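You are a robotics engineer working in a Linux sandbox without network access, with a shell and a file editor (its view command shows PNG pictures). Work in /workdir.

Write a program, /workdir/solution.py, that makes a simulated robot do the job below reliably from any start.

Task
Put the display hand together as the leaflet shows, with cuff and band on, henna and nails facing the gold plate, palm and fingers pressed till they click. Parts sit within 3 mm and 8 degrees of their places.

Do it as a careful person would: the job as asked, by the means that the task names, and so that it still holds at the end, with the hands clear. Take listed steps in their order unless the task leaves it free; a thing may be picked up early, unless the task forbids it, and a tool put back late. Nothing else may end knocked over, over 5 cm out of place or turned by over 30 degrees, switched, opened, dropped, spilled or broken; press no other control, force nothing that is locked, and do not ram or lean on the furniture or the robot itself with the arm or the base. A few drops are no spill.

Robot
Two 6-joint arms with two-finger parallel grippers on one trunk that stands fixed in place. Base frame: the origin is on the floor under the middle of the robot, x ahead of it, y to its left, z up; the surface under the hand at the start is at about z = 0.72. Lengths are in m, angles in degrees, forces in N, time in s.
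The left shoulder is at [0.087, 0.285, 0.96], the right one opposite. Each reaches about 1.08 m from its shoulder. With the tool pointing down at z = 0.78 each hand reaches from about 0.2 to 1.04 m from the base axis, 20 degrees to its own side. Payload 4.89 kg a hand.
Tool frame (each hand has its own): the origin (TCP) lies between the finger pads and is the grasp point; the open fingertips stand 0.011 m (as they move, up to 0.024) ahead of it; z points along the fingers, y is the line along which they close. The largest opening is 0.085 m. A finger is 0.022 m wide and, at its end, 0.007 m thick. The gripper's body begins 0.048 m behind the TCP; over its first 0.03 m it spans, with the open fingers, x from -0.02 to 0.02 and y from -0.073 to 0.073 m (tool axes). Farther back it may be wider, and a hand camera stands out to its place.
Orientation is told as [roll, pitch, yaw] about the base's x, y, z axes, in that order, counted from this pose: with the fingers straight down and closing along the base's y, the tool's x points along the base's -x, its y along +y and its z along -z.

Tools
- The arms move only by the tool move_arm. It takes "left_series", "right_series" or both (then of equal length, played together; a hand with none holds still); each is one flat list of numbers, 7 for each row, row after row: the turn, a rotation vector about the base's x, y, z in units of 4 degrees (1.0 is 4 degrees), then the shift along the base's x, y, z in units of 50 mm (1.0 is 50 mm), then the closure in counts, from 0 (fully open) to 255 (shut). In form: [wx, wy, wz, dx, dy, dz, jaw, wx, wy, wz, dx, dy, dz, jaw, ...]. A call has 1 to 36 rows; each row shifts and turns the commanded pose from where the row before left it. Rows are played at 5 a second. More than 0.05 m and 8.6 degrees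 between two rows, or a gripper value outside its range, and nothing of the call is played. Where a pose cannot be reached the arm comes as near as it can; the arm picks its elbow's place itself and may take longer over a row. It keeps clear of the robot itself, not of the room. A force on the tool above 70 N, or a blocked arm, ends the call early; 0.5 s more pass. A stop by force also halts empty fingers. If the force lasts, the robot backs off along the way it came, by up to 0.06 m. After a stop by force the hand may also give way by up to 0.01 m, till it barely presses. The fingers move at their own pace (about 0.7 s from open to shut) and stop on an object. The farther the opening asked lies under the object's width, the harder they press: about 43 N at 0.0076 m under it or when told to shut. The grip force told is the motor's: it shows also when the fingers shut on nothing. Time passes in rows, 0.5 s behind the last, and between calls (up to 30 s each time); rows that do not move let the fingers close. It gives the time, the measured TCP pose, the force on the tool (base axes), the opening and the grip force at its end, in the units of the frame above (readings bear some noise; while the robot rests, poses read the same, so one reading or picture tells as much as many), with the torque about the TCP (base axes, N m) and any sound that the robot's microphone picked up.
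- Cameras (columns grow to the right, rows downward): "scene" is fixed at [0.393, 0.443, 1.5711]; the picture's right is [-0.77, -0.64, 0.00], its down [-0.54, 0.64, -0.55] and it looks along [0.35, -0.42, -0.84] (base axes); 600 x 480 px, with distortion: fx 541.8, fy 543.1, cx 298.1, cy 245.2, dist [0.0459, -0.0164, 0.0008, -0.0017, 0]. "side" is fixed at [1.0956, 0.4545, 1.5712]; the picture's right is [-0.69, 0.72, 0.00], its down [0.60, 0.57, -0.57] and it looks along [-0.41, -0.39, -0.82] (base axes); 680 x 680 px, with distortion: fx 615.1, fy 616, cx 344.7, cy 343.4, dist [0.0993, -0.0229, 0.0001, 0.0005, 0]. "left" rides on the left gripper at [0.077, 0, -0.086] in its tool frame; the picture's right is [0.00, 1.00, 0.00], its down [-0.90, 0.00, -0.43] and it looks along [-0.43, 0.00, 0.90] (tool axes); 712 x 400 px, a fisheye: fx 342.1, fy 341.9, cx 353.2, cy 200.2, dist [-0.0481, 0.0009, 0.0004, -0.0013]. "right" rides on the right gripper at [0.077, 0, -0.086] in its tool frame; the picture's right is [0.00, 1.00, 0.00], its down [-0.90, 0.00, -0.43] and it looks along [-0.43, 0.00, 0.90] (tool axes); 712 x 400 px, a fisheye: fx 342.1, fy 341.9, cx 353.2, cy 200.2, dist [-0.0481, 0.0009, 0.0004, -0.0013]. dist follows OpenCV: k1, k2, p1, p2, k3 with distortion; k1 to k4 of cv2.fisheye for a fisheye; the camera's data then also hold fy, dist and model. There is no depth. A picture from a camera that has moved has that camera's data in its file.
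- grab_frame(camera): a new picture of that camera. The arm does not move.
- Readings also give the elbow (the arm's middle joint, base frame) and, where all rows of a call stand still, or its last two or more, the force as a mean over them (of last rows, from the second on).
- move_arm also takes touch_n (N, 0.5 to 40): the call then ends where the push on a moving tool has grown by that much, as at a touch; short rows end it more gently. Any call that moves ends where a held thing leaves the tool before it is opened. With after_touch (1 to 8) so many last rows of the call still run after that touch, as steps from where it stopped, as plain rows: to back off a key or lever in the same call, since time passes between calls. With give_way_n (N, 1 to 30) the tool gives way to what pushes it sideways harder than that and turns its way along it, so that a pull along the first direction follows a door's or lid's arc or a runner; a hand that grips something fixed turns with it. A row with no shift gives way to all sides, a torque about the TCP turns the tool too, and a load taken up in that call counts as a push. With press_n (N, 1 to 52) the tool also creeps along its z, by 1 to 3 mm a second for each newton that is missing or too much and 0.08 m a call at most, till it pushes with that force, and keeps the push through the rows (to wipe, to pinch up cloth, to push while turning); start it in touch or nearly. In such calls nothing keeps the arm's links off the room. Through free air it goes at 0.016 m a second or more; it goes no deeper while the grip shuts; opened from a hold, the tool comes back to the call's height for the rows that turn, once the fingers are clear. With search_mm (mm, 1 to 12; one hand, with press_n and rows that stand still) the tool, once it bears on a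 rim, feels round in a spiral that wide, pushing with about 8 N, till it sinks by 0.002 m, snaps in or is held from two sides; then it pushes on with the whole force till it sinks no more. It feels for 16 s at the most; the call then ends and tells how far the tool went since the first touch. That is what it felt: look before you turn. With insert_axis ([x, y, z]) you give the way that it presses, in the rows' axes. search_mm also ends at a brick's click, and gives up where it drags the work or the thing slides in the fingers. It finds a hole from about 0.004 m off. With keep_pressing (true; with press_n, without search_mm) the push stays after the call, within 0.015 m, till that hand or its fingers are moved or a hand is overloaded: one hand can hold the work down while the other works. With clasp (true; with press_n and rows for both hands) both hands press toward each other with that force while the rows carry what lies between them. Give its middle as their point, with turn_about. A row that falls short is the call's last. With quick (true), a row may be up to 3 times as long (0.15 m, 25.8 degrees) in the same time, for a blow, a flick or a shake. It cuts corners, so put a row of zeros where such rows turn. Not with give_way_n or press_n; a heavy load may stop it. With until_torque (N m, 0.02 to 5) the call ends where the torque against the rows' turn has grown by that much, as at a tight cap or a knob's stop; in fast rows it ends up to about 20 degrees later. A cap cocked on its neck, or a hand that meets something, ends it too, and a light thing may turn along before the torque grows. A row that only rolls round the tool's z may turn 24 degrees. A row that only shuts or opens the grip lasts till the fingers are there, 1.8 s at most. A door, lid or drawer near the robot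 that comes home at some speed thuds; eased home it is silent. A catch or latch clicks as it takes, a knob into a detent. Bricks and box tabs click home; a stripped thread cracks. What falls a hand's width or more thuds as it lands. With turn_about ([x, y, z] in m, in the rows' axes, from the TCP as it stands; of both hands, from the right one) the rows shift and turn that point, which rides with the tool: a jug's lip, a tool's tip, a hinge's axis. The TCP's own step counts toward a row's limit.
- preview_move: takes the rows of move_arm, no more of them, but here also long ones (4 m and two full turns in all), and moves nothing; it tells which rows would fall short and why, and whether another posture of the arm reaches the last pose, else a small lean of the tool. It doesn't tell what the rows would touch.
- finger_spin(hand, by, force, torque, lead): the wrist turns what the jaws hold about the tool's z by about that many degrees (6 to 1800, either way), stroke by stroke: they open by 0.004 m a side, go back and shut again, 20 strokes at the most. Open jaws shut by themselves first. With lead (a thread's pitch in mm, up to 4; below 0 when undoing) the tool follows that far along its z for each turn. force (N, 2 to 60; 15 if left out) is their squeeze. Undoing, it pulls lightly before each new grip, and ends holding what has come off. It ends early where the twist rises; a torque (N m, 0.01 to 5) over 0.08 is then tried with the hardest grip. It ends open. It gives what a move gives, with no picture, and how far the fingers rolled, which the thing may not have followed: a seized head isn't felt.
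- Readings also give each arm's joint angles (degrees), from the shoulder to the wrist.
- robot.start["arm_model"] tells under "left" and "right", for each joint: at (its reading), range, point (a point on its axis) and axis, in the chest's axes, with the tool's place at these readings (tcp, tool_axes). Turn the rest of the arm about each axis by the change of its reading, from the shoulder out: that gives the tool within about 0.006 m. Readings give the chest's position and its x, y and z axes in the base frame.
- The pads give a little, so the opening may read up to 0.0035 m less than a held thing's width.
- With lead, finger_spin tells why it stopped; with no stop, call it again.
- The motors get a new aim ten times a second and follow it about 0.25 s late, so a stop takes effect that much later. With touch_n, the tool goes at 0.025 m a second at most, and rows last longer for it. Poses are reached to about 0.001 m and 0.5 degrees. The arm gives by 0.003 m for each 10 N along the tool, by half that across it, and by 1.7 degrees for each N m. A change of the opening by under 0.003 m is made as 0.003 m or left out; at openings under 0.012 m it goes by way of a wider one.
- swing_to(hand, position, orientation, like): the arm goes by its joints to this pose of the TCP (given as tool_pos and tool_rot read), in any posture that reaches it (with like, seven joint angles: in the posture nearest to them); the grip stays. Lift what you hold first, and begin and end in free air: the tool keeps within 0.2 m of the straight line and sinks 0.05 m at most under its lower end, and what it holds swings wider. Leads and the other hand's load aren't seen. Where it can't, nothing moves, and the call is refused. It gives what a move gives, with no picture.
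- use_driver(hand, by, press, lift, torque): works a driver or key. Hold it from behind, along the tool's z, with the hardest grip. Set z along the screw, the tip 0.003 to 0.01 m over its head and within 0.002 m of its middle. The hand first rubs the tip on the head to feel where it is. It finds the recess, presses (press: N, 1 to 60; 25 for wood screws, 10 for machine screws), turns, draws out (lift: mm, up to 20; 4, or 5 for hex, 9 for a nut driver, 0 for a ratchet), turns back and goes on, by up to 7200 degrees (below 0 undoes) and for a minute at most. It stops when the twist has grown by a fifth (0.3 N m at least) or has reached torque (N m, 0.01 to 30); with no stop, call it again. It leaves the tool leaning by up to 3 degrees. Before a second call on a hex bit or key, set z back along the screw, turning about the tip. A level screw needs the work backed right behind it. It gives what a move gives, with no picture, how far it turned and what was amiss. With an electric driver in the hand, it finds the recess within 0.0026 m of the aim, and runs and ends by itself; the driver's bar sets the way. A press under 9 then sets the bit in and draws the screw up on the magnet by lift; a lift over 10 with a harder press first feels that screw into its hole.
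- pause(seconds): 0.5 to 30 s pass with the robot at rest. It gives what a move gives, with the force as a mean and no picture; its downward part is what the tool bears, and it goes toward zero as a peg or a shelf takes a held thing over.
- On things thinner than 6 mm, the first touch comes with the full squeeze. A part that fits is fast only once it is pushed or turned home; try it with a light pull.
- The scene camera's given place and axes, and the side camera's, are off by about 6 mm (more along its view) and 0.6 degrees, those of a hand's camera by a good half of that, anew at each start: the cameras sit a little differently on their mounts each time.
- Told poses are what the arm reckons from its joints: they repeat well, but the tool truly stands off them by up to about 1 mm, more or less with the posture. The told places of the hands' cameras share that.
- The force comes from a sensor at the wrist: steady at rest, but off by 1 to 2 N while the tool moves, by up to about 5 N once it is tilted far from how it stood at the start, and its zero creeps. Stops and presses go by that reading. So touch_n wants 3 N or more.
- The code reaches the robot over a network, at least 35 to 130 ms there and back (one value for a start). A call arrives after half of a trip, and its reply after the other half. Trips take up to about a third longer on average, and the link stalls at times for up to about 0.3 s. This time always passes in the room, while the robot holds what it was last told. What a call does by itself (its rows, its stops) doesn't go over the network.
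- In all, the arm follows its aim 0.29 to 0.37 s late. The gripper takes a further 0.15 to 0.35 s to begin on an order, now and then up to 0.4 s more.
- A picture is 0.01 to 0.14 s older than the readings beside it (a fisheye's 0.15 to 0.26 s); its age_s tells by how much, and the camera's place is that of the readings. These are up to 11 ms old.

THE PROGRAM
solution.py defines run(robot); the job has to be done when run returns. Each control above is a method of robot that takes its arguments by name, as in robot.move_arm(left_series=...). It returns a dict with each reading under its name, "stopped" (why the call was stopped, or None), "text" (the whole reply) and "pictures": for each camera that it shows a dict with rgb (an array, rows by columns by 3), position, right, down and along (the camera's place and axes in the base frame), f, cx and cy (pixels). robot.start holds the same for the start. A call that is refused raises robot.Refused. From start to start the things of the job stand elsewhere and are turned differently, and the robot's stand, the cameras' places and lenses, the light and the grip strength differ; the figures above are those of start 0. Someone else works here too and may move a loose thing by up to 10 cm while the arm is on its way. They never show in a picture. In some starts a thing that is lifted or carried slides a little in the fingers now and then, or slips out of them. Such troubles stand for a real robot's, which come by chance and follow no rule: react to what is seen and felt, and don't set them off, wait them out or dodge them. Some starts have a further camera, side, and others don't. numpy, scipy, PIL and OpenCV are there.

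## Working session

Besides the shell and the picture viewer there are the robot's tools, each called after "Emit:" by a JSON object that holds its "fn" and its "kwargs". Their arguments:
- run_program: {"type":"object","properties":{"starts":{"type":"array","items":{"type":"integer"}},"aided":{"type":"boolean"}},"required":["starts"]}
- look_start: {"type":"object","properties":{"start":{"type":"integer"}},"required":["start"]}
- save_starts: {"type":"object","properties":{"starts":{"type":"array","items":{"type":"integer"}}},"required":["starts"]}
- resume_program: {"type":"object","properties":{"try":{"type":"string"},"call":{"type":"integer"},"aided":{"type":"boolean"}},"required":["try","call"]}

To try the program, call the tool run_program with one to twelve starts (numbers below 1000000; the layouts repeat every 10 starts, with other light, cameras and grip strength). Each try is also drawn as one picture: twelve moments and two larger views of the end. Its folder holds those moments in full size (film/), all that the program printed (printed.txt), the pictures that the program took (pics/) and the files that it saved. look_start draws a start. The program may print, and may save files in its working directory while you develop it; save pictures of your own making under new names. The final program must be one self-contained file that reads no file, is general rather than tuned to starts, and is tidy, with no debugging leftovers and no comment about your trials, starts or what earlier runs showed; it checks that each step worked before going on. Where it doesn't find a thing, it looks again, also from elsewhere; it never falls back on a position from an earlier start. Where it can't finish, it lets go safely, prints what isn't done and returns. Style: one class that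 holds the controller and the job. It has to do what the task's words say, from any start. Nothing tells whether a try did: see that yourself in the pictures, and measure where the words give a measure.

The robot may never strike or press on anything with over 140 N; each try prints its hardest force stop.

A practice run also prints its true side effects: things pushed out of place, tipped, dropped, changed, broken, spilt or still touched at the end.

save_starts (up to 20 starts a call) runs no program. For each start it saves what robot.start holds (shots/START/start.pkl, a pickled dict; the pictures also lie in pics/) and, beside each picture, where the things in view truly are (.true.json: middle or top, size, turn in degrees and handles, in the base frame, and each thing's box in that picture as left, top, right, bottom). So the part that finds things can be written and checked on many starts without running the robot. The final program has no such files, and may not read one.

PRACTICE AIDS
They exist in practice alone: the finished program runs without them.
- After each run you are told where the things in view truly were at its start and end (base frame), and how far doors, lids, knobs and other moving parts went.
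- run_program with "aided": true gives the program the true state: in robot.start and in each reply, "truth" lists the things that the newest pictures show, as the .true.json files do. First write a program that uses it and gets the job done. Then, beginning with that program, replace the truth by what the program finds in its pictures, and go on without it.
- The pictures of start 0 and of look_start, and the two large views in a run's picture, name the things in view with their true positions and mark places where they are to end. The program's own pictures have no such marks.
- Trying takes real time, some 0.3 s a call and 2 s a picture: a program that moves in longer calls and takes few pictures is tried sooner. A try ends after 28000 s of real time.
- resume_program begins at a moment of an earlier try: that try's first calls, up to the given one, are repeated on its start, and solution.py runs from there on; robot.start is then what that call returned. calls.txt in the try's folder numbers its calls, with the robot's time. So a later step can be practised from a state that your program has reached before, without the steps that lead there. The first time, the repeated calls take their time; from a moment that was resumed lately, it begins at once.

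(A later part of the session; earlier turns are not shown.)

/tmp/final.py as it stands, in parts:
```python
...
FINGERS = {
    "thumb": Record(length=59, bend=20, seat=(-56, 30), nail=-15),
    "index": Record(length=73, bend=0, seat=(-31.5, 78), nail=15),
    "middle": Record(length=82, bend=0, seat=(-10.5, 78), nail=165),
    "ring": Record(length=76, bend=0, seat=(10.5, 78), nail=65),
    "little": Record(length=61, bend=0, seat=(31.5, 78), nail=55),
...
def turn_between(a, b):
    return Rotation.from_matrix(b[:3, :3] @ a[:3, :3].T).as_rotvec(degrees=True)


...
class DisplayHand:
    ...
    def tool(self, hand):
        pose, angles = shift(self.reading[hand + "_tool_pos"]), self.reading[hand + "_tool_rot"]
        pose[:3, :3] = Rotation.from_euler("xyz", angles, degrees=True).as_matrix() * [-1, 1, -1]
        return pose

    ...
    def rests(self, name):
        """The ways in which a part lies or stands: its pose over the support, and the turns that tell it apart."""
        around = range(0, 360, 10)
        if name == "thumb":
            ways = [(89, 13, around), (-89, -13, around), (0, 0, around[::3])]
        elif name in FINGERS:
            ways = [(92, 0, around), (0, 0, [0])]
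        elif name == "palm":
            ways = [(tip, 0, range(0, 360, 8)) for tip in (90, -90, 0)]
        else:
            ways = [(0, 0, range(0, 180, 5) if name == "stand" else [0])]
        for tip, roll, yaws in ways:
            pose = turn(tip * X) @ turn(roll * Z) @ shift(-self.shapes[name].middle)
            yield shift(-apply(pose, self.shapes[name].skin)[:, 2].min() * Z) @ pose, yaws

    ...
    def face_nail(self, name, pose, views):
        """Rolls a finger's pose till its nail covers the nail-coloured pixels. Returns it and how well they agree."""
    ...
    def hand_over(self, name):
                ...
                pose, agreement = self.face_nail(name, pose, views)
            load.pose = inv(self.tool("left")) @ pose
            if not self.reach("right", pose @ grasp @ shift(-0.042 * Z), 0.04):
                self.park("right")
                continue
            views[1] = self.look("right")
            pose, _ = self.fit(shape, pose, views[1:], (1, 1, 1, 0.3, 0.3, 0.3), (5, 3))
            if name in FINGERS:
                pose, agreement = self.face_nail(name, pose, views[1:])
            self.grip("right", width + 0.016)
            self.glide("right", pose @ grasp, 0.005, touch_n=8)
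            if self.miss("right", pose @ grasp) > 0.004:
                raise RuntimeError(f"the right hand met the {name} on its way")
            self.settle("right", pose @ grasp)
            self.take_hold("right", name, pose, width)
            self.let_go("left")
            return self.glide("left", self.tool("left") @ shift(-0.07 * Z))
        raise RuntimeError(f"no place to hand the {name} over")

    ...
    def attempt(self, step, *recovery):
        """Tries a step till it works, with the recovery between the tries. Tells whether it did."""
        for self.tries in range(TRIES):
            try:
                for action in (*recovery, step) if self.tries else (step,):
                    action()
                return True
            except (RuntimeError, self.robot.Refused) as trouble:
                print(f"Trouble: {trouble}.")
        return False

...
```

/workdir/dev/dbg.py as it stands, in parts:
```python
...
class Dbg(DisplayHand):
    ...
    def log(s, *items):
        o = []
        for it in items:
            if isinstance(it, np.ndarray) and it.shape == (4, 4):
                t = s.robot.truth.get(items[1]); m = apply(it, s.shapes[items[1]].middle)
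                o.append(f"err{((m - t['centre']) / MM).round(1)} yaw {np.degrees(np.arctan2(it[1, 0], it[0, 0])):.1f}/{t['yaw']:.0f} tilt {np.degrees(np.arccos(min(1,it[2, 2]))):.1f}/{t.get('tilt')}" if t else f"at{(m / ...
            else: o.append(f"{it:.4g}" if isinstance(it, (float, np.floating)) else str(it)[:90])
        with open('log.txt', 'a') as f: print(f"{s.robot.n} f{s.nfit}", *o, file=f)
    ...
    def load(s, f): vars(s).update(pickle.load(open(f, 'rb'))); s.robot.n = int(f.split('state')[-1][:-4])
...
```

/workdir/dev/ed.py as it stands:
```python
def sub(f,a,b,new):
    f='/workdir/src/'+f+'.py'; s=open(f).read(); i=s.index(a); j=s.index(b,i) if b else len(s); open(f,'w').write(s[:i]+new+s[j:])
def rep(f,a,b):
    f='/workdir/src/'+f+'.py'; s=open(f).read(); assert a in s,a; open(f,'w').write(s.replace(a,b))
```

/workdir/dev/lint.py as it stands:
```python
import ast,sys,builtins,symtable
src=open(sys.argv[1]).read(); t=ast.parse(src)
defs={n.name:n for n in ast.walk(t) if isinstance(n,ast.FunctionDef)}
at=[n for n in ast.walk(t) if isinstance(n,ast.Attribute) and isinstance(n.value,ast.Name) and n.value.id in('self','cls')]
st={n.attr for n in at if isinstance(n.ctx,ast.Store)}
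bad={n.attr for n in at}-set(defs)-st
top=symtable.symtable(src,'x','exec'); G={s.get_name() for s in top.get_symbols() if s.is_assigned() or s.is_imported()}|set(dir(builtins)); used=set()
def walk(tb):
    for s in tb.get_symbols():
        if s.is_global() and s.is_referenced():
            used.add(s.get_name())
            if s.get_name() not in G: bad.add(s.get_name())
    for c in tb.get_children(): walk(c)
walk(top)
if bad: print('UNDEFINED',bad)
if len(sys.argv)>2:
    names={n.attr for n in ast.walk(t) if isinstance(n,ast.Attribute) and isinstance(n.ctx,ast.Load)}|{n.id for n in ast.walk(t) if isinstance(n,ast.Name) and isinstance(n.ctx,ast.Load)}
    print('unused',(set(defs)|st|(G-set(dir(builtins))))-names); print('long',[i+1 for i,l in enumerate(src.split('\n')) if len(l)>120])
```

```bash
cd /workdir/dev; python - <<'EOF'
from ed import *
rep('i_handle','''            if name in FINGERS:
                pose, agreement = self.face_nail(name, pose, views)
                self.log("nail", name, agreement, turn_between(self.tool("left") @ load.pose, pose) @ pose[:3, 2])
            load.pose''','''            if name in FINGERS:
                pose, _ = self.face_nail(name, pose, views)
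            load.pose''')
rep('i_handle','''                pose, agreement = self.face_nail(name, pose, views[1:])
                self.log("nail", name, agreement, turn_between(self.tool("left") @ load.pose, pose) @ pose[:3, 2])
''','''                pose, _ = self.face_nail(name, pose, views[1:])
''')
rep('k_job','except (RuntimeError, self.robot.Refused) as trouble:','except (RuntimeError, ValueError, LookupError, self.robot.Refused) as trouble:')
EOF
cat dbg.py; cat drop.py; cat sm.py; cat final.py; cat ../build.sh
```

```text
import pickle, traceback, time as _t
np.set_printoptions(precision=2, suppress=True, linewidth=200)
def _key(t): return t['name'].split()[1] if t['name'].startswith('wooden') else t['name'].split()[-1]
class Spy:
    def __init__(s, robot): s.r = robot; s.start = robot.start; s.Refused = robot.Refused; s.truth = {}; s.n = 0; s.add(robot.start); s.start = robot.start if robot.start.get('pictures') else {**robot.start, 'pictures': {h: robot.grab_frame(camera=h)['pictures'][h] for h in HANDS}}
    def add(s, r): s.truth.update({_key(t): t for t in r.get('truth', [])}); return r
    def __getattr__(s, k):
        def f(**a): s.n += 1; return s.add(getattr(s.r, k)(**a))
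        return f
class Dbg(DisplayHand):
    nfit = 0; last = None
    def log(s, *items):
        o = []
        for it in items:
            if isinstance(it, np.ndarray) and it.shape == (4, 4):
                t = s.robot.truth.get(items[1]); m = apply(it, s.shapes[items[1]].middle)
                o.append(f"err{((m - t['centre']) / MM).round(1)} yaw {np.degrees(np.arctan2(it[1, 0], it[0, 0])):.1f}/{t['yaw']:.0f} tilt {np.degrees(np.arccos(min(1,it[2, 2]))):.1f}/{t.get('tilt')}" if t else f"at{(m / MM).round(1)}")
            else: o.append(f"{it:.4g}" if isinstance(it, (float, np.floating)) else str(it)[:90])
        with open('log.txt', 'a') as f: print(f"{s.robot.n} f{s.nfit}", *o, file=f)
    def fit(s, shape, guess, views, *a, **k):
        r = super().fit(shape, guess, views, *a, **k)
        if not any(f.name == 'candidates' for f in traceback.extract_stack(limit=3)):
            name = [n for n, v in s.shapes.items() if v is shape][0]; key = (name, [id(v) for v in views], s.robot.n)
            if key != Dbg.last:
                s.nfit += 1; Dbg.last = key
                for v in views:
                    if getattr(v, 'file', None) is None or name == 'pads':
                        v.file = f'view{s.nfit}_{id(v) % 100000}.png'; cv2.imwrite(v.file, v.image.clip(0, 255).round().astype(np.uint8))
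                pickle.dump((name, guess, [Record(**{**vars(v), 'image': None}) for v in views], a[:2], {}, r, s.robot.truth, s.poses), open(f'fit{s.nfit}.pkl', 'wb'))
        return r
    def save(s):
        pickle.dump({k: v for k, v in vars(s).items() if k not in ('robot', 'shapes', 'reading')}, open(f'state{s.robot.n}.pkl', 'wb')); s.log('STATE')
    def load(s, f): vars(s).update(pickle.load(open(f, 'rb'))); s.robot.n = int(f.split('state')[-1][:-4])
    def attempt(s, step, *rec):
        if rec: s.reading = s.robot.pause(seconds=0.5); s.save(); s.log('STEP', getattr(step, 'args', None) or step.__name__, s.reading['time'], round(_t.time() - T0))
        return super().attempt(step, *rec)
    def go(s, names):
        for n in names:
            if not s.attempt(partial(s.mount, n), s.free_hands, s.withdraw, s.survey): break
T0 = _t.time()
def run(robot): Dbg(Spy(robot)).run()
class Drop(Dbg):
    """Practice only: lets parts fall at random points of their carries, to exercise the recovery."""
    dice = None; dropped = set()
    def take_hold(s, hand, name, pose, width):
        super().take_hold(hand, name, pose, width)
        if Drop.dice is None: Drop.dice = np.random.default_rng(int(abs(s.corrections['left'][0, 3]) * 1e9))
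        if name not in ('post', 'stand') and name not in Drop.dropped and Drop.dice.random() < {'left': .2, 'right': .85}[hand]:
            s.held[hand].share = Drop.dice.uniform(0.25, 1.1)
    def play(s, hand, rows, **guard):
        load = s.held[hand]
        if load and hasattr(load, 'share') and not guard and norm(np.sum(rows, 0)[3:5]) * .05 > .06:
            i = min(int(load.share * len(rows)), len(rows) - 1); Drop.dropped.add(load.name)
            jaw = float(np.interp(load.width + .008, OPENINGS, CLOSURES).round())
            rows = (rows + [[0] * 7] * 3)[:i + 3]; rows = rows[:i] + [[*r[:6], jaw] for r in rows[i:]]
            super().play(hand, rows); s.log('DROP', load.name, hand, load.share, s.tool(hand)[:3, 3])
            return super().play(hand, [[0] * 6 + [255]] * 6)
        return super().play(hand, rows, **guard)
    def survey(s, views=None):
        try: super().survey(views)
        finally:
            for n in PARTS:
                t = s.robot.truth.get(n)
                if n not in s.fitted and t and (n not in s.poses or norm(s.middle(n) - t['centre']) > .004): s.log('MISSED', n, n in s.poses, t['centre'], t.get('tilt'))
    def run(s):
        rec = (s.free_hands, s.withdraw, s.survey)
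        if not (s.attempt(s.first_look, *rec) and s.attempt(s.lay_out, *rec)): return
        for n in PARTS:
            if not s.attempt(partial(s.mount, n), *rec):
                print('FAILED', n); s.attempt(s.free_hands); s.clicked = False
                if n == 'palm': break
        s.attempt(s.withdraw, s.free_hands)
TRIES = 4
_print = print
def print(*a, **k):
    if k or 'Trouble' not in str(a[0]): _print(*a, **k)
def run(robot): Drop(Spy(robot)).run()
"""Short digest of the logs of a run."""
import sys,glob,re
for d in sorted(glob.glob(f'/workdir/runs/{sys.argv[1]}*')):
    out=[]; lo={}
    for l in open(d+'/log.txt'):
        w=re.sub(r'[\[\]]',' ',l).split(); k=w[2]
        if k=='STEP': out.append(f"\n  {w[0]} {w[3].strip(chr(39)+'(),')}@{float(w[4]):.0f}:" if len(sys.argv)>2 else f"|{w[0]} {w[3].strip(chr(39)+'(),')[:4]}")
        elif k=='TROUBLE': out.append(f"<{w[0]} {w[1]} {' '.join(w[3:])[:46]}>")
        elif k=='align': out.append('a')
        elif k=='lowered': out.append(f'L{float(w[4]):.0f}')
        elif k=='seated' and w[3] not in('cuff','band'): out.append(f's{float(w[-1]):.0f}')
        elif k=='set_down': out.append(f'set-{w[3][:2]}{float(w[-1]):.0f}')
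        elif k in('drag','pulled'): out.append(k)
        if k in('confirm','stand'): lo[k]=min(lo.get(k,1),float(w[-1]))
        if k=='watch': lo[k]=min(lo.get(k,1),float(w[-4]))
        if k=='seated': lo[k]=min(lo.get(k,1),float(w[-8]))
    s=' '.join(out); s=re.sub(r'(<\d+ f\d+ ([^>]*)>)( <\d+ f\d+ \2>)+',r'\1*',s)
    print(d.split('/')[-1],s.replace('a a','aa').replace('a a','aa'),' '.join(f'{k}{v:.2f}' for k,v in lo.items()))
"""Writes the final program (dev/sol.py without the log calls) to the given path and lints it."""
import re,sys,ast
s=open('/workdir/dev/sol.py').read()
s=s.replace('\n    def log(self, *items):\n        pass\n','')
s=re.sub(r'^ *self\.log\(.*\)\n','',s,flags=re.M)
open(sys.argv[1],'w').write(s)
t=ast.parse(s)
for f in ast.walk(t):
    if isinstance(f,ast.FunctionDef):
        st={n.id for n in ast.walk(f) if isinstance(n,ast.Name) and isinstance(n.ctx,ast.Store)}|{a.arg for a in f.args.args}
        ld={n.id for n in ast.walk(f) if isinstance(n,ast.Name) and isinstance(n.ctx,ast.Load)}
        if st-ld-{'_'}: print(f.name,'unused',st-ld-{'_'})
print(len(s.split('\n')),'lines', 'log' if '.log("' in s else '')
#!/bin/bash
# build.sh [extra files]: concatenates the sources into dev/sol.py; with -s also into solution.py
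cd /workdir; cat src/[a-y]_*.py > dev/sol.py; [ -f src/z_run.py ] && cat src/z_run.py >> dev/sol.py
if [ "$1" = "-s" ]; then shift; cat dev/sol.py "$@" > solution.py; fi
python dev/lint.py dev/sol.py
```

```bash
cd /workdir; cat >> dev/dbg.py <<'EOF'
EOF
python - <<'EOF'
s=open('/workdir/dev/dbg.py').read()
s=s.replace("    def save(s):","""    def face_nail(s, name, pose, views):
        r = super().face_nail(name, pose, views)
        if traceback.extract_stack(limit=2)[0].name == 'hand_over': s.log('nail', name, r[1], turn_between(pose, r[0]) @ pose[:3, 2])
        return r
    def save(s):""")
s=s.replace("""            if isinstance(it, np.ndarray) and it.shape == (4, 4):""","""            if isinstance(it, (ValueError, LookupError)): o.append('PYERR ' + ''.join(traceback.format_exception(it))[-900:].replace('\\n', ' | '))
            elif isinstance(it, np.ndarray) and it.shape == (4, 4):""")
open('/workdir/dev/dbg.py','w').write(s)
EOF
./build.sh -s dev/dbg.py; python dev/final.py /tmp/final.py; python dev/lint.py /tmp/final.py x; df -h /workdir | tail -1; du -sh runs
```

```text
1701 lines 
unused {'__init__'}
long []
/dev/vda        252G  6.0G   76G   8% /
4.0G	runs
```

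Emit:
{"fn": "run_program", "kwargs": {"starts": [53,54,55,56,57,58,59,60,61,62], "aided": true}}

```text
start 53: the program ran to its end; ended at 2130 s after 1177 calls; force stops 0; side effects: none; picture: runs/025_start53/film.png
truly, at the start (base frame, m): wrist stand middle [0.755, 0.131, 0.766], turned -115.0 degrees; jewelled cuff middle [0.911, 0.118, 0.735], turned -2.0 degrees; wedding band middle [1.04, 0.09, 0.741], turned -180.0 degrees; wooden palm middle [0.972, -0.024, 0.739], turned 117.0 degrees; wooden thumb middle [0.803, -0.035, 0.736], turned 177.0 degrees; wooden index finger middle [0.487, 0.074, 0.735], turned 40.0 degrees; wooden middle finger middle [0.61, 0.09, 0.768], turned 100.0 degrees; wooden ring finger middle [0.632, -0.015, 0.735], turned 0.0 degrees; wooden little finger middle [0.549, -0.115, 0.734], turned 152.0 degrees; display hand leaflet middle [0.79, -0.232, 0.853], turned -180.0 degrees; teal pile middle [0.321, -0.088, 0.77], turned 0.0 degrees; folded baby t-shirt middle [0.323, -0.081, 0.75], turned 1.0 degrees; folded baby t-shirt middle [0.321, -0.085, 0.73], turned -1.0 degrees
truly, at the end (base frame, m): wrist stand middle [0.461, 0.27, 0.759], turned -177.0 degrees; jewelled cuff middle [0.462, 0.271, 0.748], turned 123.0 degrees; wedding band middle [0.451, 0.27, 0.884], turned -19.0 degrees; wooden palm middle [0.473, 0.271, 0.831], turned -177.0 degrees; wooden thumb middle [0.522, 0.273, 0.845], turned -177.0 degrees; wooden index finger middle [0.492, 0.272, 0.901], turned -175.0 degrees; wooden middle finger middle [0.471, 0.271, 0.905], turned -176.0 degrees; wooden ring finger middle [0.451, 0.27, 0.902], turned -175.0 degrees; wooden little finger middle [0.43, 0.269, 0.895], turned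 -177.0 degrees
Trouble: the stand slipped out of the left hand.
Trouble: the cuff slipped out of the left hand.
Trouble: the thumb slipped out of the left hand.
Trouble: the little slipped out of the left hand.

start 54: the program ran to its end; ended at 1734 s after 1006 calls; force stops 0; side effects: none; picture: runs/025_start54/film.png
truly, at the start (base frame, m): wrist stand middle [0.76, 0.106, 0.766], turned -47.0 degrees; jewelled cuff middle [0.917, 0.095, 0.735], turned -110.0 degrees; wedding band middle [1.04, 0.09, 0.741], turned 180.0 degrees; wooden palm middle [0.944, 0.0, 0.739], turned 30.0 degrees; wooden thumb middle [0.728, -0.096, 0.735], turned 90.0 degrees; wooden index finger middle [0.562, 0.171, 0.733], turned 157.0 degrees; wooden middle finger middle [0.61, 0.09, 0.768], turned 100.0 degrees; wooden ring finger middle [0.792, -0.021, 0.735], turned 89.0 degrees; wooden little finger middle [0.457, 0.009, 0.735], turned -5.0 degrees; display hand leaflet middle [0.79, -0.24, 0.853], turned -180.0 degrees; blue felt board middle [0.79, 0.02, 0.731], turned 180.0 degrees; teal pile middle [0.321, -0.088, 0.77], turned 0.0 degrees
truly, at the end (base frame, m): wrist stand middle [0.461, 0.271, 0.759], turned -180.0 degrees; jewelled cuff middle [0.461, 0.271, 0.748], turned 42.0 degrees; wedding band middle [0.451, 0.27, 0.884], turned -22.0 degrees; wooden palm middle [0.473, 0.271, 0.831], turned -179.0 degrees; wooden thumb middle [0.521, 0.271, 0.845], turned -180.0 degrees; wooden index finger middle [0.492, 0.271, 0.901], turned 179.0 degrees; wooden middle finger middle [0.471, 0.271, 0.905], turned -180.0 degrees; wooden ring finger middle [0.45, 0.27, 0.902], turned -179.0 degrees; wooden little finger middle [0.43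, 0.27, 0.895], turned 180.0 degrees

start 55: the program ran to its end; ended at 762 s after 359 calls; force stops 0; side effects: none; picture: runs/025_start55/film.png
truly, at the start (base frame, m): wrist stand middle [0.707, 0.143, 0.766], turned -97.0 degrees; jewelled cuff middle [0.908, 0.064, 0.735], turned 7.0 degrees; wedding band middle [1.04, 0.09, 0.741], turned 180.0 degrees; wooden palm middle [1.073, -0.097, 0.739], turned -163.0 degrees; wooden thumb middle [0.457, -0.067, 0.735], turned -45.0 degrees; wooden index finger middle [0.559, 0.174, 0.732], turned 81.0 degrees; wooden middle finger middle [0.61, 0.09, 0.768], turned 100.0 degrees; wooden ring finger middle [0.634, -0.084, 0.735], turned 101.0 degrees; wooden little finger middle [0.643, -0.047, 0.735], turned 93.0 degrees; display hand leaflet middle [0.755, -0.242, 0.853], turned 180.0 degrees; teal pile middle [0.321, -0.088, 0.77], turned 0.0 degrees; folded baby t-shirt middle [0.323, -0.081, 0.75], turned 1.0 degrees
truly, at the end (base frame, m): wrist stand middle [0.46, 0.269, 0.759], turned 180.0 degrees; jewelled cuff middle [0.908, 0.064, 0.735], turned 7.0 degrees; wedding band middle [0.786, 0.089, 0.737], turned 123.0 degrees; wooden palm middle [1.073, -0.097, 0.739], turned -163.0 degrees; wooden thumb middle [0.457, -0.067, 0.735], turned -45.0 degrees; wooden index finger middle [0.341, 0.109, 0.728], turned -179.0 degrees; wooden middle finger middle [0.61, 0.09, 0.768], turned 100.0 degrees; wooden ring finger middle [0.634, -0.084, 0.735], turned 101.0 degrees; wooden little finger middle [0.643, -0.047, 0.735], turned 93.0 degrees
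Trouble: the band slipped out of the left hand.
Trouble: the band is not to be seen.
Trouble: the band is not to be seen.
Trouble: the band is not to be seen.
Trouble: the band is not to be seen.
Trouble: the band is not to be seen.
Trouble: the band is not to be seen.
Not done: laying them out, fitting the cuff, fitting the palm, fitting the thumb, fitting the index, fitting the middle, fitting the ring, fitting the little, fitting the band.

start 56: the program ran to its end; ended at 2162 s after 1190 calls; force stops 0; side effects: none; picture: runs/025_start56/film.png
truly, at the start (base frame, m): wrist stand middle [0.755, 0.1, 0.766], turned 15.0 degrees; jewelled cuff middle [0.931, 0.168, 0.734], turned -30.0 degrees; wedding band middle [1.04, 0.09, 0.741], turned 180.0 degrees; wooden palm middle [1.05, -0.079, 0.739], turned 2.0 degrees; wooden thumb middle [0.525, -0.014, 0.735], turned -30.0 degrees; wooden index finger middle [0.501, 0.148, 0.735], turned 163.0 degrees; wooden middle finger middle [0.61, 0.09, 0.768], turned 100.0 degrees; wooden ring finger middle [0.794, -0.072, 0.735], turned 41.0 degrees; wooden little finger middle [0.672, -0.031, 0.735], turned 61.0 degrees; display hand leaflet middle [0.78, -0.234, 0.853], turned 179.0 degrees; teal pile middle [0.321, -0.088, 0.77], turned 0.0 degrees; folded baby t-shirt middle [0.323, -0.081, 0.75], turned 1.0 degrees; blue felt board middle [0.79, 0.02, 0.731], turned 180.0 degrees; folded baby t-shirt middle [0.321, -0.085, 0.73], turned -1.0 degrees
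truly, at the end (base frame, m): wrist stand middle [0.461, 0.269, 0.759], turned 180.0 degrees; jewelled cuff middle [0.462, 0.269, 0.748], turned 110.0 degrees; wedding band middle [0.45, 0.27, 0.884], turned -23.0 degrees; wooden palm middle [0.474, 0.269, 0.831], turned 180.0 degrees; wooden thumb middle [0.522, 0.269, 0.845], turned -179.0 degrees; wooden index finger middle [0.492, 0.269, 0.901], turned 180.0 degrees; wooden middle finger middle [0.472, 0.269, 0.905], turned -178.0 degrees; wooden ring finger middle [0.451, 0.27, 0.902], turned -178.0 degrees; wooden little finger middle [0.43, 0.27, 0.895], turned 180.0 degrees
Trouble: no clear way for the left arm.
Trouble: the cuff is not where it was.

start 57: the program ran to its end; ended at 1511 s after 918 calls; force stops 0; side effects: none; picture: runs/025_start57/film.png
truly, at the start (base frame, m): wrist stand middle [0.911, 0.088, 0.766], turned -82.0 degrees; jewelled cuff middle [0.717, 0.183, 0.732], turned -13.0 degrees; wedding band middle [1.04, 0.09, 0.741], turned 180.0 degrees; wooden palm middle [0.91, -0.052, 0.739], turned -108.0 degrees; wooden thumb middle [0.47, -0.037, 0.735], turned -57.0 degrees; wooden index finger middle [0.536, 0.062, 0.735], turned 45.0 degrees; wooden middle finger middle [0.61, 0.09, 0.768], turned 100.0 degrees; wooden ring finger middle [0.789, -0.005, 0.735], turned 3.0 degrees; wooden little finger middle [0.729, -0.062, 0.735], turned 23.0 degrees; display hand leaflet middle [0.781, -0.242, 0.853], turned 180.0 degrees
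truly, at the end (base frame, m): wrist stand middle [0.462, 0.271, 0.759], turned 180.0 degrees; jewelled cuff middle [0.462, 0.272, 0.748], turned 121.0 degrees; wedding band middle [0.452, 0.272, 0.884], turned -25.0 degrees; wooden palm middle [0.474, 0.271, 0.831], turned 179.0 degrees; wooden thumb middle [0.523, 0.271, 0.845], turned 178.0 degrees; wooden index finger middle [0.493, 0.271, 0.901], turned 177.0 degrees; wooden middle finger middle [0.472, 0.271, 0.905], turned 180.0 degrees; wooden ring finger middle [0.452, 0.272, 0.902], turned 179.0 degrees; wooden little finger middle [0.431, 0.272, 0.895], turned 180.0 degrees

start 58: the program ran to its end; ended at 1511 s after 928 calls; force stops 0; side effects: none; picture: runs/025_start58/film.png
truly, at the start (base frame, m): wrist stand middle [0.751, 0.154, 0.766], turned -58.0 degrees; jewelled cuff middle [0.926, 0.137, 0.735], turned 143.0 degrees; wedding band middle [1.04, 0.09, 0.741], turned 180.0 degrees; wooden palm middle [0.89, -0.003, 0.739], turned 74.0 degrees; wooden thumb middle [0.737, -0.097, 0.735], turned 79.0 degrees; wooden index finger middle [0.449, 0.154, 0.734], turned 105.0 degrees; wooden middle finger middle [0.61, 0.09, 0.768], turned 100.0 degrees; wooden ring finger middle [0.602, 0.038, 0.735], turned 71.0 degrees; wooden little finger middle [0.487, -0.093, 0.735], turned 118.0 degrees; display hand leaflet middle [0.79, -0.232, 0.853], turned 180.0 degrees; teal pile middle [0.321, -0.088, 0.77], turned 0.0 degrees; folded baby t-shirt middle [0.323, -0.081, 0.75], turned 1.0 degrees
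truly, at the end (base frame, m): wrist stand middle [0.459, 0.271, 0.759], turned 180.0 degrees; jewelled cuff middle [0.459, 0.271, 0.748], turned -50.0 degrees; wedding band middle [0.45, 0.271, 0.884], turned -22.0 degrees; wooden palm middle [0.472, 0.271, 0.831], turned 179.0 degrees; wooden thumb middle [0.52, 0.27, 0.845], turned -180.0 degrees; wooden index finger middle [0.49, 0.27, 0.901], turned 178.0 degrees; wooden middle finger middle [0.47, 0.271, 0.905], turned -178.0 degrees; wooden ring finger middle [0.449, 0.271, 0.902], turned -179.0 degrees; wooden little finger middle [0.428, 0.271, 0.895], turned 178.0 degrees

start 59: the program ran to its end; ended at 1655 s after 964 calls; force stops 0; side effects: none; picture: runs/025_start59/film.png
truly, at the start (base frame, m): wrist stand middle [0.878, 0.073, 0.766], turned -144.0 degrees; jewelled cuff middle [0.747, 0.171, 0.734], turned 162.0 degrees; wedding band middle [1.04, 0.09, 0.741], turned 180.0 degrees; wooden palm middle [1.025, -0.083, 0.739], turned 9.0 degrees; wooden thumb middle [0.478, -0.059, 0.736], turned -94.0 degrees; wooden index finger middle [0.561, 0.129, 0.735], turned 70.0 degrees; wooden middle finger middle [0.61, 0.09, 0.768], turned 100.0 degrees; wooden ring finger middle [0.69, 0.037, 0.735], turned 109.0 degrees; wooden little finger middle [0.76, -0.024, 0.735], turned 28.0 degrees; display hand leaflet middle [0.799, -0.243, 0.853], turned -180.0 degrees; teal pile middle [0.321, -0.088, 0.77], turned 0.0 degrees; folded baby t-shirt middle [0.323, -0.081, 0.75], turned 1.0 degrees; folded baby t-shirt middle [0.321, -0.085, 0.73], turned -1.0 degrees
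truly, at the end (base frame, m): wrist stand middle [0.461, 0.27, 0.759], turned -180.0 degrees; jewelled cuff middle [0.46, 0.272, 0.748], turned -63.0 degrees; wedding band middle [0.45, 0.271, 0.884], turned -23.0 degrees; wooden palm middle [0.473, 0.27, 0.831], turned -180.0 degrees; wooden thumb middle [0.521, 0.27, 0.845], turned -179.0 degrees; wooden index finger middle [0.492, 0.27, 0.901], turned 180.0 degrees; wooden middle finger middle [0.471, 0.27, 0.905], turned -177.0 degrees; wooden ring finger middle [0.45, 0.27, 0.902], turned -179.0 degrees; wooden little finger middle [0.43, 0.27, 0.895], turned 179.0 degrees

start 60: the program ran to its end; ended at 1566 s after 973 calls; force stops 0; side effects: none; picture: runs/025_start60/film.png
truly, at the start (base frame, m): wrist stand middle [0.783, 0.119, 0.766], turned -176.0 degrees; jewelled cuff middle [0.918, 0.098, 0.735], turned -157.0 degrees; wedding band middle [1.041, 0.09, 0.741], turned 179.0 degrees; wooden palm middle [0.848, -0.078, 0.739], turned -10.0 degrees; wooden thumb middle [0.557, -0.072, 0.736], turned 34.0 degrees; wooden index finger middle [0.485, 0.195, 0.728], turned 99.0 degrees; wooden middle finger middle [0.612, 0.096, 0.768], turned 99.0 degrees; wooden ring finger middle [0.715, 0.0, 0.735], turned 73.0 degrees; wooden little finger middle [0.687, -0.045, 0.735], turned 22.0 degrees; display hand leaflet middle [0.808, -0.237, 0.853], turned -179.0 degrees; teal pile middle [0.321, -0.088, 0.77], turned 0.0 degrees; folded baby t-shirt middle [0.323, -0.081, 0.75], turned 1.0 degrees; folded baby t-shirt middle [0.321, -0.085, 0.73], turned -1.0 degrees
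truly, at the end (base frame, m): wrist stand middle [0.459, 0.29, 0.759], turned -180.0 degrees; jewelled cuff middle [0.459, 0.291, 0.748], turned -8.0 degrees; wedding band middle [0.448, 0.29, 0.884], turned -22.0 degrees; wooden palm middle [0.471, 0.29, 0.831], turned -179.0 degrees; wooden thumb middle [0.519, 0.291, 0.845], turned 178.0 degrees; wooden index finger middle [0.49, 0.291, 0.901], turned 179.0 degrees; wooden middle finger middle [0.469, 0.29, 0.905], turned 180.0 degrees; wooden ring finger middle [0.448, 0.29, 0.902], turned -179.0 degrees; wooden little finger middle [0.428, 0.29, 0.895], turned 180.0 degrees

start 61: the program ran to its end; ended at 1802 s after 1082 calls; force stops 0; side effects: none; picture: runs/025_start61/film.png
truly, at the start (base frame, m): wrist stand middle [0.8, 0.127, 0.766], turned -9.0 degrees; jewelled cuff middle [0.968, 0.113, 0.735], turned 107.0 degrees; wedding band middle [1.04, 0.09, 0.741], turned 180.0 degrees; wooden palm middle [0.813, -0.06, 0.739], turned -164.0 degrees; wooden thumb middle [0.685, -0.075, 0.736], turned -85.0 degrees; wooden index finger middle [0.494, 0.102, 0.735], turned 28.0 degrees; wooden middle finger middle [0.61, 0.09, 0.768], turned 100.0 degrees; wooden ring finger middle [0.463, -0.068, 0.735], turned 20.0 degrees; wooden little finger middle [0.53, -0.054, 0.735], turned 22.0 degrees; display hand leaflet middle [0.79, -0.232, 0.853], turned 180.0 degrees; teal pile middle [0.321, -0.088, 0.77], turned 0.0 degrees; folded baby t-shirt middle [0.323, -0.081, 0.75], turned 1.0 degrees; folded baby t-shirt middle [0.321, -0.085, 0.73], turned -1.0 degrees; blue felt board middle [0.79, 0.02, 0.731], turned 180.0 degrees
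truly, at the end (base frame, m): wrist stand middle [0.462, 0.27, 0.759], turned 180.0 degrees; jewelled cuff middle [0.462, 0.272, 0.748], turned -101.0 degrees; wedding band middle [0.451, 0.27, 0.884], turned -23.0 degrees; wooden palm middle [0.474, 0.27, 0.831], turned 180.0 degrees; wooden thumb middle [0.523, 0.27, 0.845], turned 179.0 degrees; wooden index finger middle [0.493, 0.27, 0.901], turned 180.0 degrees; wooden middle finger middle [0.472, 0.27, 0.905], turned -179.0 degrees; wooden ring finger middle [0.452, 0.27, 0.902], turned 179.0 degrees; wooden little finger middle [0.431, 0.27, 0.895], turned -179.0 degrees
Trouble: the cuff slipped out of the right hand.
Trouble: the ring slipped out of the left hand.

start 62: the program ran to its end; ended at 1598 s after 1003 calls; force stops 0; side effects: none; picture: runs/025_start62/film.png
truly, at the start (base frame, m): wrist stand middle [0.727, 0.155, 0.766], turned 111.0 degrees; jewelled cuff middle [1.003, 0.182, 0.733], turned 25.0 degrees; wedding band middle [1.04, 0.09, 0.741], turned 180.0 degrees; wooden palm middle [0.817, -0.083, 0.739], turned 16.0 degrees; wooden thumb middle [0.568, -0.088, 0.735], turned 131.0 degrees; wooden index finger middle [0.552, 0.157, 0.734], turned 27.0 degrees; wooden middle finger middle [0.61, 0.09, 0.768], turned 100.0 degrees; wooden ring finger middle [0.573, 0.04, 0.735], turned 125.0 degrees; wooden little finger middle [0.489, -0.061, 0.735], turned 92.0 degrees; teal pile middle [0.321, -0.088, 0.77], turned 0.0 degrees; display hand leaflet middle [0.79, -0.232, 0.853], turned 180.0 degrees; folded baby t-shirt middle [0.323, -0.081, 0.75], turned 1.0 degrees; folded baby t-shirt middle [0.321, -0.085, 0.73], turned -1.0 degrees; blue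 felt board middle [0.79, 0.02, 0.731], turned 180.0 degrees
truly, at the end (base frame, m): wrist stand middle [0.46, 0.269, 0.759], turned 180.0 degrees; jewelled cuff middle [0.461, 0.27, 0.748], turned 170.0 degrees; wedding band middle [0.449, 0.269, 0.884], turned -148.0 degrees; wooden palm middle [0.472, 0.27, 0.831], turned -179.0 degrees; wooden thumb middle [0.521, 0.27, 0.845], turned -179.0 degrees; wooden index finger middle [0.491, 0.27, 0.901], turned -180.0 degrees; wooden middle finger middle [0.47, 0.269, 0.905], turned -179.0 degrees; wooden ring finger middle [0.45, 0.269, 0.902], turned 179.0 degrees; wooden little finger middle [0.429, 0.269, 0.895], turned 177.0 degrees
Trouble: the band slipped out of the left hand.
Trouble: the band slipped out of the right hand.
```

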